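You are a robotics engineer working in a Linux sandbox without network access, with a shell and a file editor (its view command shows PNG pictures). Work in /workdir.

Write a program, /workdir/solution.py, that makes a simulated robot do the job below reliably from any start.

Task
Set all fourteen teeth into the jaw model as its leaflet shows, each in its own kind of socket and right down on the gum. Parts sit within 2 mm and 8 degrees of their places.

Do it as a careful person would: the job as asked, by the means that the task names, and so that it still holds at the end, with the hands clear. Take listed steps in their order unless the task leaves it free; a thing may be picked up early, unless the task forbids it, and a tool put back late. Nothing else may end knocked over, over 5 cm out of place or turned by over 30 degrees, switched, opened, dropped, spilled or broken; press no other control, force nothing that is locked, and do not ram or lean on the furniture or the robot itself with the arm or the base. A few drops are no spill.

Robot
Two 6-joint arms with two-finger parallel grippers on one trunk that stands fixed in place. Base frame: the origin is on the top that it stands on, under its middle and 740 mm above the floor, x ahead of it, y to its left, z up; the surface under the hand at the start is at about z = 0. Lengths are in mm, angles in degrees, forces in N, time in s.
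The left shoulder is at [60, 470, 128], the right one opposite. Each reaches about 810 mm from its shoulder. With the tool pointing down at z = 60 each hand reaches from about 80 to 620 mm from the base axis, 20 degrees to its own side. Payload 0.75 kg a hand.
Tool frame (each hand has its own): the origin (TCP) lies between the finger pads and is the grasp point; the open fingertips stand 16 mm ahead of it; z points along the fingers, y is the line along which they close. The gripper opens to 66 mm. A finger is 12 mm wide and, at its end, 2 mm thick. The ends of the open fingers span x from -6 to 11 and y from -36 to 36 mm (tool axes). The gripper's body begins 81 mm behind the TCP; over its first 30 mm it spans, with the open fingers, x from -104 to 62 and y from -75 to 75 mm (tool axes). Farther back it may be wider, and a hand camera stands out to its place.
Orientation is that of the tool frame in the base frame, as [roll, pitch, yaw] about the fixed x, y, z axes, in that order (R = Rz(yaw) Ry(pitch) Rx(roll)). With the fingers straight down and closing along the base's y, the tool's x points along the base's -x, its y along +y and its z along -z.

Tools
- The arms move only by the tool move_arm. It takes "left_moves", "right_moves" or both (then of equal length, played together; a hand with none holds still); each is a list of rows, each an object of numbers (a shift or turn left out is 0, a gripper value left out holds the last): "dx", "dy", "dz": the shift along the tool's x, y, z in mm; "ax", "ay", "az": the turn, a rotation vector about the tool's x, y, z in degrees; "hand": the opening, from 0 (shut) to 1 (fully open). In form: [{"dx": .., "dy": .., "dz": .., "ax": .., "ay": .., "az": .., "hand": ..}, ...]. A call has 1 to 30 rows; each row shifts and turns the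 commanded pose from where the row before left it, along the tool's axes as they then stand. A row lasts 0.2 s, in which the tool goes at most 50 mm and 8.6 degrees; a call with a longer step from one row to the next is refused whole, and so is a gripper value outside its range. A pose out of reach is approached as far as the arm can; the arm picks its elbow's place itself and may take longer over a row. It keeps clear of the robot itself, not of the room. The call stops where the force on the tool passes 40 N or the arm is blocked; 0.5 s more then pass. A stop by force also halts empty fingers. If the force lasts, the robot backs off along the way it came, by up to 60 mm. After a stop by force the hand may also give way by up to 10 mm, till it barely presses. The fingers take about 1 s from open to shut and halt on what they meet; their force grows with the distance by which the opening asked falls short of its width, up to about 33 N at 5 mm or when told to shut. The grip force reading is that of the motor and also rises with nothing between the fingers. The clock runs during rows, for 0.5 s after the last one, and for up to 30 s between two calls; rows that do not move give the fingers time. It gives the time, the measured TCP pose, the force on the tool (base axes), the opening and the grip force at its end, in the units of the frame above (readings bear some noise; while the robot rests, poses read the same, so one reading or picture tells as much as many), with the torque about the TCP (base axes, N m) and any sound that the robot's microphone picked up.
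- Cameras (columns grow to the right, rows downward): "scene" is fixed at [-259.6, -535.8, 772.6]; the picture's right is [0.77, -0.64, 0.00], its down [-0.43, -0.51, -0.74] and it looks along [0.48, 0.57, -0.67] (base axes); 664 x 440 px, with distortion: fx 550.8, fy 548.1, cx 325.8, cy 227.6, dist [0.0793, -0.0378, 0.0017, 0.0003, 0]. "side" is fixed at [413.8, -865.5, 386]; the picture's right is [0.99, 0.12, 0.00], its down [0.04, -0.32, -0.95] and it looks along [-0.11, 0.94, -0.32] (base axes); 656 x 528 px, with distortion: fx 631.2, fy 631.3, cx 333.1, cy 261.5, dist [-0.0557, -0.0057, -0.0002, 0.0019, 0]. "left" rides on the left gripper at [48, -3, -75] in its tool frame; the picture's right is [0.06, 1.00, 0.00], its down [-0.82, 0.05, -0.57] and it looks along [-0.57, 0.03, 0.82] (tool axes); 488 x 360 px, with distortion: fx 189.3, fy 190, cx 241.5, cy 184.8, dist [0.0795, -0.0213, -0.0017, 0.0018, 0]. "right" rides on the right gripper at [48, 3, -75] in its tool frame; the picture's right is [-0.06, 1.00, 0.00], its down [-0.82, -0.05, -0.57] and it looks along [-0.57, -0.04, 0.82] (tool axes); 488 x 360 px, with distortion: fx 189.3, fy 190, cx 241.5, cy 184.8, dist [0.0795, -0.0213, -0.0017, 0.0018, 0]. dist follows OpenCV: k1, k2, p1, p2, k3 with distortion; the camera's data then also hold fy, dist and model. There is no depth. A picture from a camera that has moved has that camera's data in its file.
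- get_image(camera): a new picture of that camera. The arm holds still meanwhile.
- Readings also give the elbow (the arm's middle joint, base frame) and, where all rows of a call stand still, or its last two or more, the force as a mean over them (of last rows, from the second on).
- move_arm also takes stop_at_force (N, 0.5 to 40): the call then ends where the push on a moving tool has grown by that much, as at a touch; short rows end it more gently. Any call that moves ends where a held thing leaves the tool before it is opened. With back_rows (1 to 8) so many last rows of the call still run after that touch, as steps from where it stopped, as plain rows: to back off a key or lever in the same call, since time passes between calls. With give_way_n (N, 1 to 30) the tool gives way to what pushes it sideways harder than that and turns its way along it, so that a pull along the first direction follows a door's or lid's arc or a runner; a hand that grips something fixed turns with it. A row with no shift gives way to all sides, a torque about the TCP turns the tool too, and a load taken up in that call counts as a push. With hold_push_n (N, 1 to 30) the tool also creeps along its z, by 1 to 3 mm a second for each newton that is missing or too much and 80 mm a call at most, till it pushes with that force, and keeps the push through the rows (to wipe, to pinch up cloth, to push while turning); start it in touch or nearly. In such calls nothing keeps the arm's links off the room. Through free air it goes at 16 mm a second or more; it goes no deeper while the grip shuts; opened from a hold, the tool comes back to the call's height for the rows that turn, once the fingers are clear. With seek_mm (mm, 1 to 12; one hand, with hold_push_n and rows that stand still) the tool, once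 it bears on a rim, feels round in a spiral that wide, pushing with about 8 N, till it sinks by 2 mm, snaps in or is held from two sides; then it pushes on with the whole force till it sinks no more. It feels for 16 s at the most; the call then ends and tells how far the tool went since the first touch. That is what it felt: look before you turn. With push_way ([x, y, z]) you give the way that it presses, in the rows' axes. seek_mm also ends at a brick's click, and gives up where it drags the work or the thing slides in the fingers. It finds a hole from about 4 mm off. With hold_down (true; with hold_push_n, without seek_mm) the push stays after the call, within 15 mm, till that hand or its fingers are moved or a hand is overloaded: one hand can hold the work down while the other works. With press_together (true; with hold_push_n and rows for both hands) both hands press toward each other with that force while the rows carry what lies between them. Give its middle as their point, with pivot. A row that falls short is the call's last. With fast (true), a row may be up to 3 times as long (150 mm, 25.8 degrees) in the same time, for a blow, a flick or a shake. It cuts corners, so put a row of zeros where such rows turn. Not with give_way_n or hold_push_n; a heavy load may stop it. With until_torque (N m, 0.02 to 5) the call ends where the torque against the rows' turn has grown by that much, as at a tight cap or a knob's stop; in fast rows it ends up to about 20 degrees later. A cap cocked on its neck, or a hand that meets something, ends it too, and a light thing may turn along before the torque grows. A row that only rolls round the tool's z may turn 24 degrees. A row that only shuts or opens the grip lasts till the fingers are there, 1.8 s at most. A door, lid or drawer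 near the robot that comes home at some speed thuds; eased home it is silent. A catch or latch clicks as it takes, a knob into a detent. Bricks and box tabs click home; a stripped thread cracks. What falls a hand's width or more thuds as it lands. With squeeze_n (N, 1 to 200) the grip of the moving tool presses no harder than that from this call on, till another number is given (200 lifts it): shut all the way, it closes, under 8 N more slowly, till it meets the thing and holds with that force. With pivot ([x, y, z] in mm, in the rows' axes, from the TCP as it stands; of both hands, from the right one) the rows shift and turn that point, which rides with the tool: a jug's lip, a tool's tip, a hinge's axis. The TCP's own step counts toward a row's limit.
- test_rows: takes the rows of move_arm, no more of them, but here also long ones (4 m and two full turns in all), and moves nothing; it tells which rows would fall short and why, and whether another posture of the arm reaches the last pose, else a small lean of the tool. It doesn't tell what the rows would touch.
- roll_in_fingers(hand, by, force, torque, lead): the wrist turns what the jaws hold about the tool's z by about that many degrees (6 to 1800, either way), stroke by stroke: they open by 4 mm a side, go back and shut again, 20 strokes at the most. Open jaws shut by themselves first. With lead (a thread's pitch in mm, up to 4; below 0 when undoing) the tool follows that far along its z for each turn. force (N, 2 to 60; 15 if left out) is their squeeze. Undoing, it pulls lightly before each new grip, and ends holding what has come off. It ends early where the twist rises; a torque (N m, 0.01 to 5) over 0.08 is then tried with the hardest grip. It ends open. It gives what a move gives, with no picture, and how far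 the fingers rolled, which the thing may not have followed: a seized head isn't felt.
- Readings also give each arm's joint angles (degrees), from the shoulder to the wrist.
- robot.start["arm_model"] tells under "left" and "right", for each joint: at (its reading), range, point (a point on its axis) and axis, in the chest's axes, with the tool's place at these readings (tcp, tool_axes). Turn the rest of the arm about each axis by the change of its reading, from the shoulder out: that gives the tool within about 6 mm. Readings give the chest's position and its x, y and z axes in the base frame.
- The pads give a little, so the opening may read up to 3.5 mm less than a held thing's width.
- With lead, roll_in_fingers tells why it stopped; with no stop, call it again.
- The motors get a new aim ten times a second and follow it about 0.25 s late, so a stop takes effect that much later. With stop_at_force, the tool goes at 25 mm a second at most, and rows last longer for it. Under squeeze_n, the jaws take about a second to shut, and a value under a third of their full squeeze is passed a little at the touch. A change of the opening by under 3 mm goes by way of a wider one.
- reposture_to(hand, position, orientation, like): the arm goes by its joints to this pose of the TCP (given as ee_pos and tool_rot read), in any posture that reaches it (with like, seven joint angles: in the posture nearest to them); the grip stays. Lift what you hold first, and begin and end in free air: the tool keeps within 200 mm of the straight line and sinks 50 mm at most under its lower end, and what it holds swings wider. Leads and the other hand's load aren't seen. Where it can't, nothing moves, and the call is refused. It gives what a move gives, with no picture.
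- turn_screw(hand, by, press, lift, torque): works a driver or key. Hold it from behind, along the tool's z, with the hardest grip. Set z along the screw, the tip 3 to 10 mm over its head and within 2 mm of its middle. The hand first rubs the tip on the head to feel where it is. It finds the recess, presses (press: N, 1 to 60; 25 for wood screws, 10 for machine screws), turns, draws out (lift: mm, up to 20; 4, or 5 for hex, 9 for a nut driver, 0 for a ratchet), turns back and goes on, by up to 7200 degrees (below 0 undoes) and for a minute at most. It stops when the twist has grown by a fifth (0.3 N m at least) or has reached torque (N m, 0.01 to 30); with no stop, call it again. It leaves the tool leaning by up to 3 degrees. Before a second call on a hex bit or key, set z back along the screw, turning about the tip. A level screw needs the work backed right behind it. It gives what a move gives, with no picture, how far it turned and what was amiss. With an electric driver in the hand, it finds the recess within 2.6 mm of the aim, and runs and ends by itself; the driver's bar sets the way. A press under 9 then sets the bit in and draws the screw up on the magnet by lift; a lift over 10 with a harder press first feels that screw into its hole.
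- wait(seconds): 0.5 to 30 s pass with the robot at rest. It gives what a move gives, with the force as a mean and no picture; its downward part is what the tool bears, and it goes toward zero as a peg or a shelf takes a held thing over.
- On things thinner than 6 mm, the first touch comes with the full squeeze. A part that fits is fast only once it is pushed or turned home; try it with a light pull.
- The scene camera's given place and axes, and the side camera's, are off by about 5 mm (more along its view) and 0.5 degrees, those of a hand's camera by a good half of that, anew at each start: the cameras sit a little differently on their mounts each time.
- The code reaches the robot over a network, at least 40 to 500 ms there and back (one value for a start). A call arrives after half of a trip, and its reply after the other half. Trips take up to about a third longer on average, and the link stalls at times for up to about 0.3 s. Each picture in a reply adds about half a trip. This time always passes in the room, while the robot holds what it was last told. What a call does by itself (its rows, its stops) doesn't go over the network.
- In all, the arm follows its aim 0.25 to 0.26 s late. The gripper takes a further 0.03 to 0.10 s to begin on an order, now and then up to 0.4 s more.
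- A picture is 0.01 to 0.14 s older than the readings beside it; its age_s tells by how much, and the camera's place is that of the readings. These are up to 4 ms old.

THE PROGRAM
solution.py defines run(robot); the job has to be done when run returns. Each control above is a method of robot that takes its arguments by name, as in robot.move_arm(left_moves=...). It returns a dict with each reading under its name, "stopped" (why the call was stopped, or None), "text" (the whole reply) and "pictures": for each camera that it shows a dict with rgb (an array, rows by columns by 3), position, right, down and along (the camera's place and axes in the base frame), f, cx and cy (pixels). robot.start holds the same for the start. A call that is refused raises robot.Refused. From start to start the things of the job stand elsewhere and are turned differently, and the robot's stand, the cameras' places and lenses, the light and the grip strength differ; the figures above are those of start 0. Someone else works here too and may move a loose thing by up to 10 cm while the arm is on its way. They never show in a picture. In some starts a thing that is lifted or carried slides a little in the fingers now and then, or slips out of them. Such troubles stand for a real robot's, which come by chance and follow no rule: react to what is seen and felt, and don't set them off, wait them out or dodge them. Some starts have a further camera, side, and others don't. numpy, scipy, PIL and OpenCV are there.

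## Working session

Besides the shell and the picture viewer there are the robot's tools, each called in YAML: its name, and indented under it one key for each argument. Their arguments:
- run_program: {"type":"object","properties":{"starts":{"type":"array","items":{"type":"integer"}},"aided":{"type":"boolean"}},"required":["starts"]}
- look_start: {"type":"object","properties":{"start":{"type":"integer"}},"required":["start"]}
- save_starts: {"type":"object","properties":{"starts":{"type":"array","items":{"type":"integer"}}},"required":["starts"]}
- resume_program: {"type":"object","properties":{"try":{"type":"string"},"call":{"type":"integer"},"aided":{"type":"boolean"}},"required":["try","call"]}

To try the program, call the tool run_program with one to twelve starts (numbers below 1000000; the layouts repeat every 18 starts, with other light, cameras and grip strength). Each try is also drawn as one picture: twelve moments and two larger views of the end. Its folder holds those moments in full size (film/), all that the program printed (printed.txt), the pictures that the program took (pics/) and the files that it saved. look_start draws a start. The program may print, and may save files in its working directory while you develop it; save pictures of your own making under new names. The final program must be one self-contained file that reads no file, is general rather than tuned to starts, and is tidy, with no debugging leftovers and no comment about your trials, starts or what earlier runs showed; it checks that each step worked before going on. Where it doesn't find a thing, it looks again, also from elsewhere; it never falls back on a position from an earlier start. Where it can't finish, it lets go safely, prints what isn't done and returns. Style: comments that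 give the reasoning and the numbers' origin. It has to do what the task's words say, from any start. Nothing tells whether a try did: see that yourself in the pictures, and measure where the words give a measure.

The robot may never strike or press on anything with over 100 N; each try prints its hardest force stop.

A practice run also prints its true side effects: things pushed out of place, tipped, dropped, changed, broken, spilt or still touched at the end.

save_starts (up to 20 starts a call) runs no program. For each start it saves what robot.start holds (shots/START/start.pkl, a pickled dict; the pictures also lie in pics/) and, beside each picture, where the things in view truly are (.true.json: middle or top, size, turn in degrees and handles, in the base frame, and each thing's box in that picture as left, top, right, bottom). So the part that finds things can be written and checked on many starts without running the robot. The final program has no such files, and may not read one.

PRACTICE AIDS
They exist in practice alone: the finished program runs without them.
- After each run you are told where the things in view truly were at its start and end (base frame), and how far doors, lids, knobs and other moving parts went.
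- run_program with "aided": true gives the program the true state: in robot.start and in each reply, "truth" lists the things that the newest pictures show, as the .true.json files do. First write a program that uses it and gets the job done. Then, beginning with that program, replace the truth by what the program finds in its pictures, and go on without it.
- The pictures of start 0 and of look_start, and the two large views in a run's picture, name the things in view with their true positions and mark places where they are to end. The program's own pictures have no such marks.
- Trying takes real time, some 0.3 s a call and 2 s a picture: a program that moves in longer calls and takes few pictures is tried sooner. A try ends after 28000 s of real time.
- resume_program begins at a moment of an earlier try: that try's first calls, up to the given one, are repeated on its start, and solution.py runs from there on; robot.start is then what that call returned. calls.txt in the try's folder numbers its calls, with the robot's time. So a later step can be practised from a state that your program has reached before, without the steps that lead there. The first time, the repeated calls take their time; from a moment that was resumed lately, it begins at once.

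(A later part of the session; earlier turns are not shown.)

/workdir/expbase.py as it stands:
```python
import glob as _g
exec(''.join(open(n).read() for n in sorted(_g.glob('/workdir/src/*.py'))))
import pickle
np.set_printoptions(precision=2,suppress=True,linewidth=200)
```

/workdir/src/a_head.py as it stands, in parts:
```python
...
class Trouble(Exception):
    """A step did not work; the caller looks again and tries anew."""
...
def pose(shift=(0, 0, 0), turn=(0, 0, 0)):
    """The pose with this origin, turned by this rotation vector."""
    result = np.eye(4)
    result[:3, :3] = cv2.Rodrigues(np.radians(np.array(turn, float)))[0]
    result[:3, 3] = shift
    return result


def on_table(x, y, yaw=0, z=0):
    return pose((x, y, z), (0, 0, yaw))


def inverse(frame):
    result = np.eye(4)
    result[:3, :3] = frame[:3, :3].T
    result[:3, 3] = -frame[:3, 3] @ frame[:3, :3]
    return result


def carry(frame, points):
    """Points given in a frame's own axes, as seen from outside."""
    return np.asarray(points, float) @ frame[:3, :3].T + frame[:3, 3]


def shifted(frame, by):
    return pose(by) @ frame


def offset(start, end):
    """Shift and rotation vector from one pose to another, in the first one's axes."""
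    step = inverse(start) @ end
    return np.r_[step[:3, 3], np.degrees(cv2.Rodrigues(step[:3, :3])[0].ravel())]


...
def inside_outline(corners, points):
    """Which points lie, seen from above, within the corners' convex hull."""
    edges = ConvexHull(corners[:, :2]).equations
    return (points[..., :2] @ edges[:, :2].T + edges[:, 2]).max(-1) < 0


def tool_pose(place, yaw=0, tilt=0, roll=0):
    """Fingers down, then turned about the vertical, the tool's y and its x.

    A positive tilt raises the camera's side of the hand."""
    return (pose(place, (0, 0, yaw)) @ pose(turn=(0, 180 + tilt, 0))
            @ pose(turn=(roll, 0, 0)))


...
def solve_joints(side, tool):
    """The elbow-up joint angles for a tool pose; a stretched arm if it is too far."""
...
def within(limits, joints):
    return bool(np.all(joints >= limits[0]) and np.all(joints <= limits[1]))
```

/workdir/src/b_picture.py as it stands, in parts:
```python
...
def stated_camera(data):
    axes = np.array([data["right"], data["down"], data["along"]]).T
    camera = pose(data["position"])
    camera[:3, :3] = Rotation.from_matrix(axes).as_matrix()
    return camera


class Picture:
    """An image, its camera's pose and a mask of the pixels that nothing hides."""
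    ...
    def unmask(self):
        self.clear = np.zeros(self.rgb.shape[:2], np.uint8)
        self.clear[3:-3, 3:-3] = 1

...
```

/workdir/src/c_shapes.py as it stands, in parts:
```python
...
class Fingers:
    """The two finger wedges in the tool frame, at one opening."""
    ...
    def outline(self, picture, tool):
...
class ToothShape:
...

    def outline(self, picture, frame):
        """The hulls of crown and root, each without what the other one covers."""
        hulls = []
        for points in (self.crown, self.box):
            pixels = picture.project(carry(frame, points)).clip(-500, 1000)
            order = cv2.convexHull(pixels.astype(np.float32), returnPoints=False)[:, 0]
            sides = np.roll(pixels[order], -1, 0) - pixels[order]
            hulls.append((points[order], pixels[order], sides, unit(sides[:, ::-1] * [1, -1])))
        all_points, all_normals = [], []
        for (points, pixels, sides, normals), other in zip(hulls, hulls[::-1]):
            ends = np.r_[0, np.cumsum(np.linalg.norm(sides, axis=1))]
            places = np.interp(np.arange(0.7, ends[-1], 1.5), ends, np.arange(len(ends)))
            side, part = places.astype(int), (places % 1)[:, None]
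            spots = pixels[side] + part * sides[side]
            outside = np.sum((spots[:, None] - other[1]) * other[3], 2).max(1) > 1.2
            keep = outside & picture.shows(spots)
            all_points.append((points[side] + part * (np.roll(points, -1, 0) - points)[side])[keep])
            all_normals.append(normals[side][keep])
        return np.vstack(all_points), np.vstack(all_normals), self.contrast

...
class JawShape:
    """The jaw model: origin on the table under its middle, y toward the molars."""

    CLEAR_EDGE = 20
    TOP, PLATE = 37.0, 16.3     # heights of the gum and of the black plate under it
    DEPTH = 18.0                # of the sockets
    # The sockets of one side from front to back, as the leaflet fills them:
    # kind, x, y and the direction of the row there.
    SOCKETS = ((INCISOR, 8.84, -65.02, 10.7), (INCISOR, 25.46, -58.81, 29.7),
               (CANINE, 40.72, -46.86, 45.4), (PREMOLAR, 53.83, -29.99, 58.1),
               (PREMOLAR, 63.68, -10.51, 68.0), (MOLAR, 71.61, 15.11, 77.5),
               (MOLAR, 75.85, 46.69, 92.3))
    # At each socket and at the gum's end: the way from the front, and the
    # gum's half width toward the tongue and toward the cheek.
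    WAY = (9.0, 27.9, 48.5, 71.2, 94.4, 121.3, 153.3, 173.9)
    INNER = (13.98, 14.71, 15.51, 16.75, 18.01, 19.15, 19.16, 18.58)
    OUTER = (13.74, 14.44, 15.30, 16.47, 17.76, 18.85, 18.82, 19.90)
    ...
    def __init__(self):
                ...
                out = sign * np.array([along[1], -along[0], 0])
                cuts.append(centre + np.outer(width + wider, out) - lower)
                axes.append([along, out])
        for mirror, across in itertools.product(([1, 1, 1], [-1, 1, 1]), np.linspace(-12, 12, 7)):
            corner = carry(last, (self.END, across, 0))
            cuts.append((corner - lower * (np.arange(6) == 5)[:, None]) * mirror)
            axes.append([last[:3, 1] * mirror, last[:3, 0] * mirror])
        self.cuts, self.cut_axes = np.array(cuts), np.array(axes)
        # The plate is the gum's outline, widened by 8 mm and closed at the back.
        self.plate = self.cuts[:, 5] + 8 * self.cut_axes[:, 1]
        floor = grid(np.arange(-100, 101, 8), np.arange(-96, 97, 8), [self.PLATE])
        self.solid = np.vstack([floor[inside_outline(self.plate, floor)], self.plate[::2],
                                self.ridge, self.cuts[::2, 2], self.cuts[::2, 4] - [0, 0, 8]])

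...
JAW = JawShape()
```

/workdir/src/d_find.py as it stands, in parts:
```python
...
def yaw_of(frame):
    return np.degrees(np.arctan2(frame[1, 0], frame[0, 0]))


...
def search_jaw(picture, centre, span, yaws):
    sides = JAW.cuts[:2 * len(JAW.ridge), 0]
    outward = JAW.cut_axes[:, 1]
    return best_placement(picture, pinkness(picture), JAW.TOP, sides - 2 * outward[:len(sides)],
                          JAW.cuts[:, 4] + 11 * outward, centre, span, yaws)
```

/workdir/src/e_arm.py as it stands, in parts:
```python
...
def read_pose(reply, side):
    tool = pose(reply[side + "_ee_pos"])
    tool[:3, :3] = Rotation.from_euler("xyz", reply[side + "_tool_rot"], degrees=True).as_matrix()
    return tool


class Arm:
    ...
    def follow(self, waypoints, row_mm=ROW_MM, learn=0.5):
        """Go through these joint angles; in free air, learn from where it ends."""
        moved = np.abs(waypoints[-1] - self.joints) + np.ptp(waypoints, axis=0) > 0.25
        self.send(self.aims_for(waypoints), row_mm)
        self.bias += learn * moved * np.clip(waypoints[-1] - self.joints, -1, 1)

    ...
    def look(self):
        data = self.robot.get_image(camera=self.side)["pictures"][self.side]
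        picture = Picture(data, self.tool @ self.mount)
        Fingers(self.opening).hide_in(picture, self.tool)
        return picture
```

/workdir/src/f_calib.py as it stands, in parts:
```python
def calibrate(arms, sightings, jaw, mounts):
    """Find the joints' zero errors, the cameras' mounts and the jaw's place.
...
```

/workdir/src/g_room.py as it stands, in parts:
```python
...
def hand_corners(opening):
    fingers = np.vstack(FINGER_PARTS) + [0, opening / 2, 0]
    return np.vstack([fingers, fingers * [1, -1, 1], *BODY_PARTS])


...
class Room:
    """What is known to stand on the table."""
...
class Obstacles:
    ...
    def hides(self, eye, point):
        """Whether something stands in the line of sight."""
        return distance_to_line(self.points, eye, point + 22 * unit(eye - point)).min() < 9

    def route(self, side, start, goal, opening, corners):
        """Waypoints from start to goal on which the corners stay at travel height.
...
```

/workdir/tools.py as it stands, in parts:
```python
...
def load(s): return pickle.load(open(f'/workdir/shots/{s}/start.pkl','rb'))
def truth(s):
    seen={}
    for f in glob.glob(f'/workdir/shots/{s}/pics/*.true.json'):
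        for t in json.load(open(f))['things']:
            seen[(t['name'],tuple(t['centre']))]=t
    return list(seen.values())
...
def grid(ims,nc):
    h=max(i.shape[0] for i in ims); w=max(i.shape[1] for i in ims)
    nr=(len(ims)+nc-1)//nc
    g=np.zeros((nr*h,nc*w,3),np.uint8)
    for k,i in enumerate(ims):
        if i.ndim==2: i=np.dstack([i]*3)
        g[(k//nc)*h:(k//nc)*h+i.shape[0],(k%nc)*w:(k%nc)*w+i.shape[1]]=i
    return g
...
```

View /workdir/v/a.png

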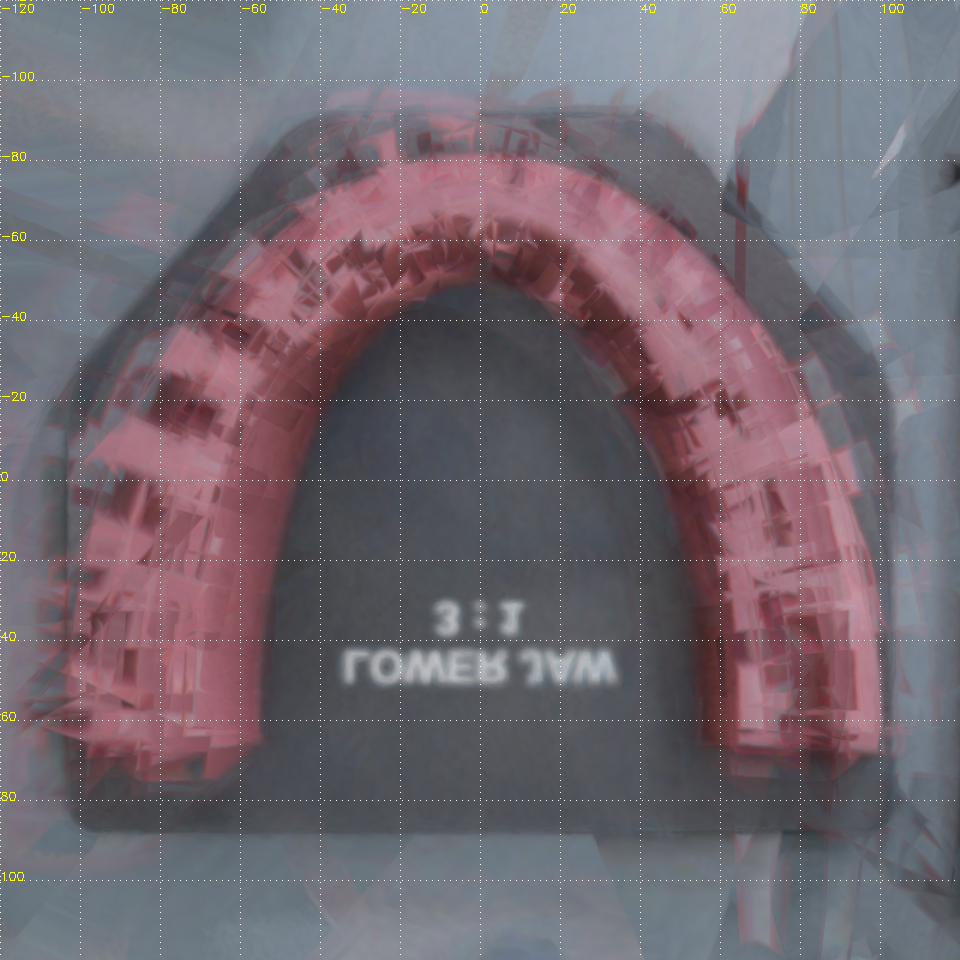

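```bash
cd /workdir; python3 - <<'E'
s=open('/workdir/src/c_shapes.py').read()
a=s.index("        # The plate is the gum's outline"); b=s.index("    def outline(self, picture, frame):\n        \"\"\"The gum's")
s=s[:a]+'''        floor = grid(np.linspace(-103, 103, 27), np.linspace(-91, 87, 23), [self.PLATE])
        self.solid = np.vstack([floor[inside_outline(self.CORNERS, floor)], self.ridge,
                                self.cuts[::2, 2], self.cuts[::2, 4] - [0, 0, 8]])

'''+s[b:]
s=s.replace('''    DEPTH = 18.0                # of the sockets
''','''    DEPTH = 18.0                # of the sockets
    CORNERS = np.array([(side * x, y, 16.3) for x, y in ((104, 88), (104, -24), (44, -92))
                        for side in (1, -1)])     # of the plate
''')
open('/workdir/src/c_shapes.py','w').write(s)
s=open('/workdir/src/d_find.py').read()
s+='''def find_jaw(picture, guess, span, turn):
    """The jaw's fit, sought so far round a guess, or None if it is not there.

    The arch looks much the same after a small turn, so the fit sets out from several."""
    _, rough = search_jaw(picture, guess[:2, 3], span, yaw_of(guess) + np.arange(-turn, turn + 1, 3))
    fits = [Fit(picture, JAW, start, (8, 8, 8, 4, 4, 4), (14, 14, 10, 8, 5, 3, 2, 2),
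                pivot=shifted(start, (0, 0, JAW.TOP)))
            for start in (rough @ on_table(0, 0, yaw) for yaw in (0, -6, 6, -12, 12))]
    best = max(fits, key=lambda fit: fit.share)
    return best if best.share > 0.65 and best.count > 60 else None


'''
open('/workdir/src/d_find.py','w').write(s)
E
cat > rec.py <<'E'
import pickle, numpy as np, cv2
def _pack(r):
    if not isinstance(r,dict) or not r.get('pictures'): return r
    return {**r,'pictures':{c:{**p,'rgb':cv2.imencode('.png',p['rgb'],[cv2.IMWRITE_PNG_COMPRESSION,1])[1]} for c,p in r['pictures'].items()}}
def unpack(r):
    if not isinstance(r,dict) or not r.get('pictures'): return r
    return {**r,'pictures':{c:{**p,'rgb':cv2.imdecode(p['rgb'],cv2.IMREAD_COLOR) if p['rgb'].ndim<3 else p['rgb']} for c,p in r['pictures'].items()}}
def read(path):
    out=[]
    with open(path,'rb') as f:
        while True:
            try: out.append(pickle.load(f))
            except Exception: return out
class End(BaseException): pass
class Rec:
    """records every call; can replay the first n of an earlier record"""
    def __init__(s,robot,replay=None,n=10**9,out='rec.pkl'):
        s.r=robot; s.old=read(replay) if replay else None; s.n=n; s.k=0; s.f=open(out,'wb') if out else None
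        s.start=unpack(s.old[0][2]) if replay else robot.start; s.put('start',{},s.start)
        s.Refused=robot.Refused if robot else type('Refused',(Exception,),{})
    def put(s,name,kw,r):
        s.last=r
        if isinstance(r,dict) and 'truth' in r: s.truth=r['truth']
        if s.f: pickle.dump((name,kw,_pack(r)),s.f); s.f.flush()
    def __getattr__(s,name):
        if name.startswith('_') or name=='truth': raise AttributeError(name)
        def call(**kw):
            s.k+=1; k=s.k
            if s.old and k<=s.n:
                if k>=len(s.old): raise End('end of record')
                if s.old[k][0]!=name: raise End(f'replay diverged at {k}: {s.old[k][0]} vs {name}')
                r=unpack(s.old[k][2])
            else:
                try: r=getattr(s.r,name)(**kw)
                except s.Refused as e: r=('refused',str(e))
            s.put(name,kw,r)
            if isinstance(r,tuple): raise s.Refused(r[1])
            return r
        return call
E
cat > src/j_job.py <<'E'
# ------------------------------------------------------------------ the job

class Job:
    # Out of the other arm's way, and high over whatever stands at the table's ends.
    PARK = {"left": (230, 480, 200), "right": (230, -480, 200)}

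    def __init__(self, robot):
        self.robot = robot
        self.arms = {side: Arm(robot, side) for side in SHOULDER}
        self.active = None      # the arm that is out over the table
        self.load = None        # the tooth in its fingers; its pose is then in the tool frame
        self.room = Room(on_table(300, 0))
        self.dice = np.random.default_rng(0)

    # ---- getting about

    def corners(self, arm):
        corners = hand_corners(arm.opening)
        if self.load and arm is self.active:
            corners = np.vstack([corners, carry(self.load.pose, self.load.kind.solid)])
        return corners

    def travel(self, arm, tool, obstacles=None):
        """Go to a pose at travel height; False if there is no way."""
        obstacles = obstacles or self.room.obstacles()
        way = obstacles.route(arm.side, arm.joints, solve_joints(arm.side, tool), arm.opening, self.corners(arm))
        if way:
            arm.follow(way)
        return bool(way)

    def park(self, arm):
        if not self.travel(arm, tool_pose(self.PARK[arm.side])):
            raise Trouble(f"the {arm.side} arm finds no way back")

    def use(self, side):
        if self.active and self.active.side != side:
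            self.park(self.active)
        self.active = self.arms[side]
        return self.active

    def look_at(self, arm, point, spot, vary=0, skip=None):
        """A picture taken with the point at this spot of the tool frame.

        The nearest upright posture is preferred; vary brings in others."""
        obstacles, corners = self.room.obstacles(), self.corners(arm)
        in_the_way = self.room.obstacles(skip)
        views = []
        for turn in grid(np.arange(0, 360, 20), [-30, -15, 0, 15, 30], [-20, 0, 20]):
            tool = tool_pose(point, *turn) @ pose(-np.array(spot))
            tool[2, 3] += max(0, TRAVEL_HEIGHT + 3 - carry(tool, corners)[:, 2].min())
            joints = solve_joints(arm.side, tool)
            if within(WORK_RANGE, joints):
                cost = np.abs(joints - arm.joints).max() / 3 + np.linalg.norm(turn[1:])
                views.append((cost + vary * self.dice.uniform(0, 100), tool, joints))
        for _, tool, joints in sorted(views, key=lambda view: view[0]):
            if (obstacles.gap(arm.side, joints, arm.opening) > 8
                    and not in_the_way.hides((tool @ arm.mount)[:3, 3], point)
                    and self.travel(arm, tool, obstacles)):
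                return arm.look()
        return None

    # ---- getting ready

    def measure_mount(self, arm):
        """The camera's true pose on the hand, from where it sees the fingers."""
        picture = arm.look()
        picture.unmask()
        fit = Fit(picture, Fingers(arm.opening), arm.tool, (4, 4, 4, 0.35, 0.35, 0.35),
                  (20, 20, 12, 8, 4, 2, 2), pivot=picture.camera)
        if fit.share > 0.7:
            arm.mount = inverse(fit.pose) @ picture.camera
        return fit.share > 0.7

    def scene(self):
        data = self.robot.get_image(camera="scene")["pictures"]["scene"]
        return Picture(data, stated_camera(data))

    def prepare(self):
        for arm in self.arms.values():
            self.park(arm)
            print('mount', self.measure_mount(arm))
        score, jaw = search_jaw(self.scene(), (300, 0), 260, np.arange(0, 360, 6))
        self.room = Room(jaw)
        mounts, sightings = {arm: arm.mount for arm in self.arms.values()}, []
        for side in self.arms:
            arm = self.use(side)
            for _ in range(12):
                spot = self.dice.uniform((-40, -35, 75), (15, 35, 140))
                picture = self.look_at(arm, self.room.jaw[:3, 3] + [0, 0, 45], spot, vary=3)
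                fit = picture and find_jaw(picture, self.room.jaw, 50, 12)
                print(side, fit and (round(fit.share, 2), round(fit.count), offset(self.room.jaw, fit.pose)))
                if fit:
                    sightings.append((arm, arm.read, inverse(fit.pose) @ picture.camera))
                    self.room.jaw = calibrate(list(mounts), sightings, self.room.jaw, mounts)
                if sum(sighting[0] is arm for sighting in sightings) == 6:
                    break

    def survey(self, vary=0):
        pictures = []
        for side in sorted(self.arms, key=lambda side: self.arms[side] is not self.active):
            arm = self.use(side)
            outward = np.sign(SHOULDER[side][1])
            for x, y in ((300, 110), (110, 110), (160, 270), (330, 310), (480, 290), (440, 90)):
                pictures.append(self.look_at(arm, np.array([x, outward * y, 45]), (-10, 0, 130), vary))
        return [picture for picture in pictures if picture]
E
cat > solution.py <<'E'
import sys; sys.path.insert(0,'/workdir')
from expbase import *
from rec import Rec
import time
def run(robot):
    robot=Rec(robot); job=Job(robot); t=time.process_time()
    job.prepare(); print('prepared',robot.k,time.process_time()-t,job.active.reply['time_s'],job.room.jaw[:2,3],yaw_of(job.room.jaw),[a.zero for a in job.arms.values()])
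    job.room.leaflet=on_table(470,0)
    ps=job.survey(); print('surveyed',len(ps),robot.k,time.process_time()-t,job.active.reply['time_s'])
    close=[]
    T=[t for t in robot.start['truth'] if t['name'].endswith('tooth')]
    T.sort(key=lambda t:-t['tilt']-(t['centre'][0]>440)-.5*(t['name'][0]=='i')); T=T[:6]; T.sort(key=lambda t:-t['centre'][1])
    for t in T:
        a=job.use('left' if t['centre'][1]>0 else 'right')
        close.append((t,job.look_at(a,np.array(t['centre'])+[0,0,3],(-55,0,70))))
    job.park(job.active)
    pk=lambda p: p and dict(rgb=p.rgb.astype(np.uint8),camera=p.camera,focal=p.focal,centre=p.centre,distortion=p.distortion,clear=p.clear)
    pickle.dump(dict(jaw=job.room.jaw,survey=[pk(p) for p in ps],close=[(t,pk(p)) for t,p in close],truth=robot.start['truth']),open('data.pkl','wb'))
E
python3 - <<'E'
import sys,time; sys.path.insert(0,'/workdir')
from expbase import *
import tools
# dry run of the planning with an ideal arm
class Fake:
    Refused=Exception
    def __init__(s,k): s.start=tools.load(k); s.T={h:read_pose(s.start,h) for h in SHOULDER}; s.r=dict(s.start); s.n=0
    def move_arm(s,**kw):
        for h in SHOULDER:
            for r in kw.get(h+'_moves',[]):
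                s.n+=1; s.T[h]=s.T[h]@pose([r.get(k,0) for k in('dx','dy','dz')],[r.get(k,0) for k in('ax','ay','az')])
            s.r[h+'_ee_pos']=s.T[h][:3,3]; s.r[h+'_tool_rot']=Rotation.from_matrix(s.T[h][:3,:3]).as_euler('xyz',degrees=True)
        return dict(s.r)
    def get_image(s,camera): return s.start
for k in (0,5,14):
    f=Fake(k); j=Job(f); t=time.time()
    for a in j.arms.values(): j.park(a)
    j.room=Room(on_table(*[t['centre'][:2] for t in tools.truth(k) if 'jaw' in t['name']][0],-90))
    for side in j.arms:
        a=j.use(side)
        for i in range(4): p=j.look_at(a,j.room.jaw[:3,3]+[0,0,45],j.dice.uniform((-40,-35,75),(15,35,140)),3); print(side,p is not None,a.tool[:3,3],a.joints,f.n)
    j.room.leaflet=on_table(470,0)
    for p in j.survey(): print(p.camera[:3,3],p.camera[:3,2])
    print(f.n,time.time()-t)
E
```

```text
left True [332.8  -21.79 108.33] [-59.67  29.98  71.91  -4.32  58.6  -78.27] 47
left True [281.38 -35.01 169.69] [-73.77  20.15  80.89  26.83  52.37 -79.89] 53
left True [317.62 -26.39 133.56] [-57.31  28.5   70.64 -16.88  62.28  -9.07] 61
left True [358.95 -14.44 136.32] [-52.64  31.3   65.46 -18.03  65.64  -4.98] 63
right True [327.43 -77.54 162.66] [ 55.67  23.75  69.32   0.15  87.04 -64.58] 98
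right True [315.89 -70.12 157.15] [ 65.27  12.68  90.71 -21.74  61.78 -69.68] 104
right True [340.11 -34.04 177.17] [  60.96   24.81   66.05   -9.79   78.53 -137.8 ] 113
right True [352.37 -44.82 130.64] [ 55.44  33.97  58.51   0.11  87.84 -84.09] 122
[ 352.11 -135.09  254.55] [-0.52  0.23 -0.82]
[ 166.   -114.32  251.97] [-0.57  0.04 -0.82]
[ 217.5  -274.69  250.93] [-0.57  0.03 -0.82]
[ 391.58 -310.67  248.75] [-0.58  0.03 -0.82]
[ 523.27 -329.65  248.71] [-0.42  0.39 -0.82]
[442.58 -93.44 253.1 ] [-0.35  0.03 -0.94]
[307.52 161.98 247.76] [-0.07 -0.58 -0.82]
[150.6  151.27 252.23] [-0.41 -0.4  -0.82]
[200.17 310.86 250.37] [-0.42 -0.39 -0.82]
[321.4  363.22 248.94] [ 0.14 -0.56 -0.82]
[468.46 344.53 248.65] [ 0.13 -0.56 -0.82]
[426.48 143.74 245.46] [ 0.13 -0.55 -0.82]
240 0.8622899055480957
left True [318.86  23.83 116.58] [-55.22  41.62  48.94 -12.23  98.09 -55.83] 35
left True [289.71  22.69 186.91] [-62.85  30.39  53.84   0.07  95.53 -22.72] 42
left True [260.97  17.79 112.68] [-74.47  20.67  87.54  24.56  60.95  58.24] 57
left True [308.48 103.59 127.88] [-49.18   3.81 110.36 -22.84  41.6   44.02] 68
right True [289.05 -29.24 143.37] [ 62.6   28.76  64.88  -0.15  86.24 -37.65] 100
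right True [329.94  10.86 125.64] [60.64 44.82 40.05  0.15 95.52  1.11] 107
right True [296.19  -3.01 182.61] [63.23 36.6  43.96 -0.15 99.34  3.27] 110
right True [239.86 -61.22 151.56] [ 70.89   4.21 103.39 -13.66  50.03 -20.2 ] 118
[ 270.24 -156.06  248.11] [ 0.31  0.47 -0.82]
[ 116.47 -169.6   252.09] [-0.07  0.58 -0.81]
[ 166.02 -329.44  250.95] [-0.07  0.57 -0.82]
[ 287.97 -342.58  249.33] [ 0.47  0.34 -0.82]
[ 423.35 -286.04  249.34] [ 0.57 -0.04 -0.82]
[ 426.38 -145.3   245.93] [ 0.12  0.55 -0.82]
[307.39 161.51 246.57] [-0.07 -0.57 -0.82]
[150.08 151.59 251.71] [-0.42 -0.4  -0.82]
[199.66 311.55 250.42] [-0.42 -0.39 -0.82]
[320.18 363.04 248.95] [ 0.14 -0.56 -0.82]
[467.18 344.4  248.63] [ 0.13 -0.56 -0.82]
[425.06 143.68 245.52] [ 0.13 -0.55 -0.82]
240 0.8500204086303711
left True [164.91  98.03 110.61] [-70.85  -1.55 117.47  -9.24  45.59 -65.72] 40
left True [230.23  49.02 169.  ] [ -60.35   32.05   58.09  -18.44  107.35 -100.72] 49
left True [148.66  64.33 138.08] [ -77.79   12.19   91.46    0.26   75.85 -117.73] 54
left True [117.73  75.5  138.48] [-89.18   8.87  97.36  15.75  73.86 -93.13] 61
right True [190.88  21.76 130.47] [ 67.52  35.21  58.76  19.65  91.1  -13.25] 99
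right True [166.12  28.01 164.66] [78.06 30.74 57.52 -0.22 90.47 -1.67] 103
right True [166.26  48.62 119.14] [78.35 37.77 54.06  0.19 88.64 38.49] 109
right True [200.06  28.55 152.9 ] [66.28 23.11 75.81 22.8  69.17 63.31] 117
[ 241.75 -110.2   251.66] [ 0.57 -0.04 -0.82]
[  62.64 -145.38  251.01] [ 0.46  0.35 -0.82]
[ 102.42 -268.14  250.74] [ 0.57 -0.04 -0.82]
[ 308.22 -255.56  249.04] [ 0.25 -0.51 -0.82]
[ 438.95 -250.68  248.5 ] [ 0.41 -0.4  -0.82]
[330.95 -87.54 223.43] [ 0.76 -0.04 -0.65]
[311.68 163.53 246.67] [-0.07 -0.57 -0.82]
[153.2  150.38 251.48] [-0.42 -0.4  -0.81]
[203.94 310.65 250.42] [-0.42 -0.39 -0.82]
[322.87 365.09 248.53] [ 0.14 -0.56 -0.82]
[470.51 347.59 248.59] [ 0.13 -0.56 -0.82]
[427.78 145.76 245.1 ] [ 0.13 -0.56 -0.82]
230 0.851809024810791
```

```bash
cd /workdir; sed -i 's/job.room.leaflet=on_table(470,0)/job.room.leaflet=on_table(478,0); job.room.LEAFLET=315/' solution.py
```

```text
(no output)
```

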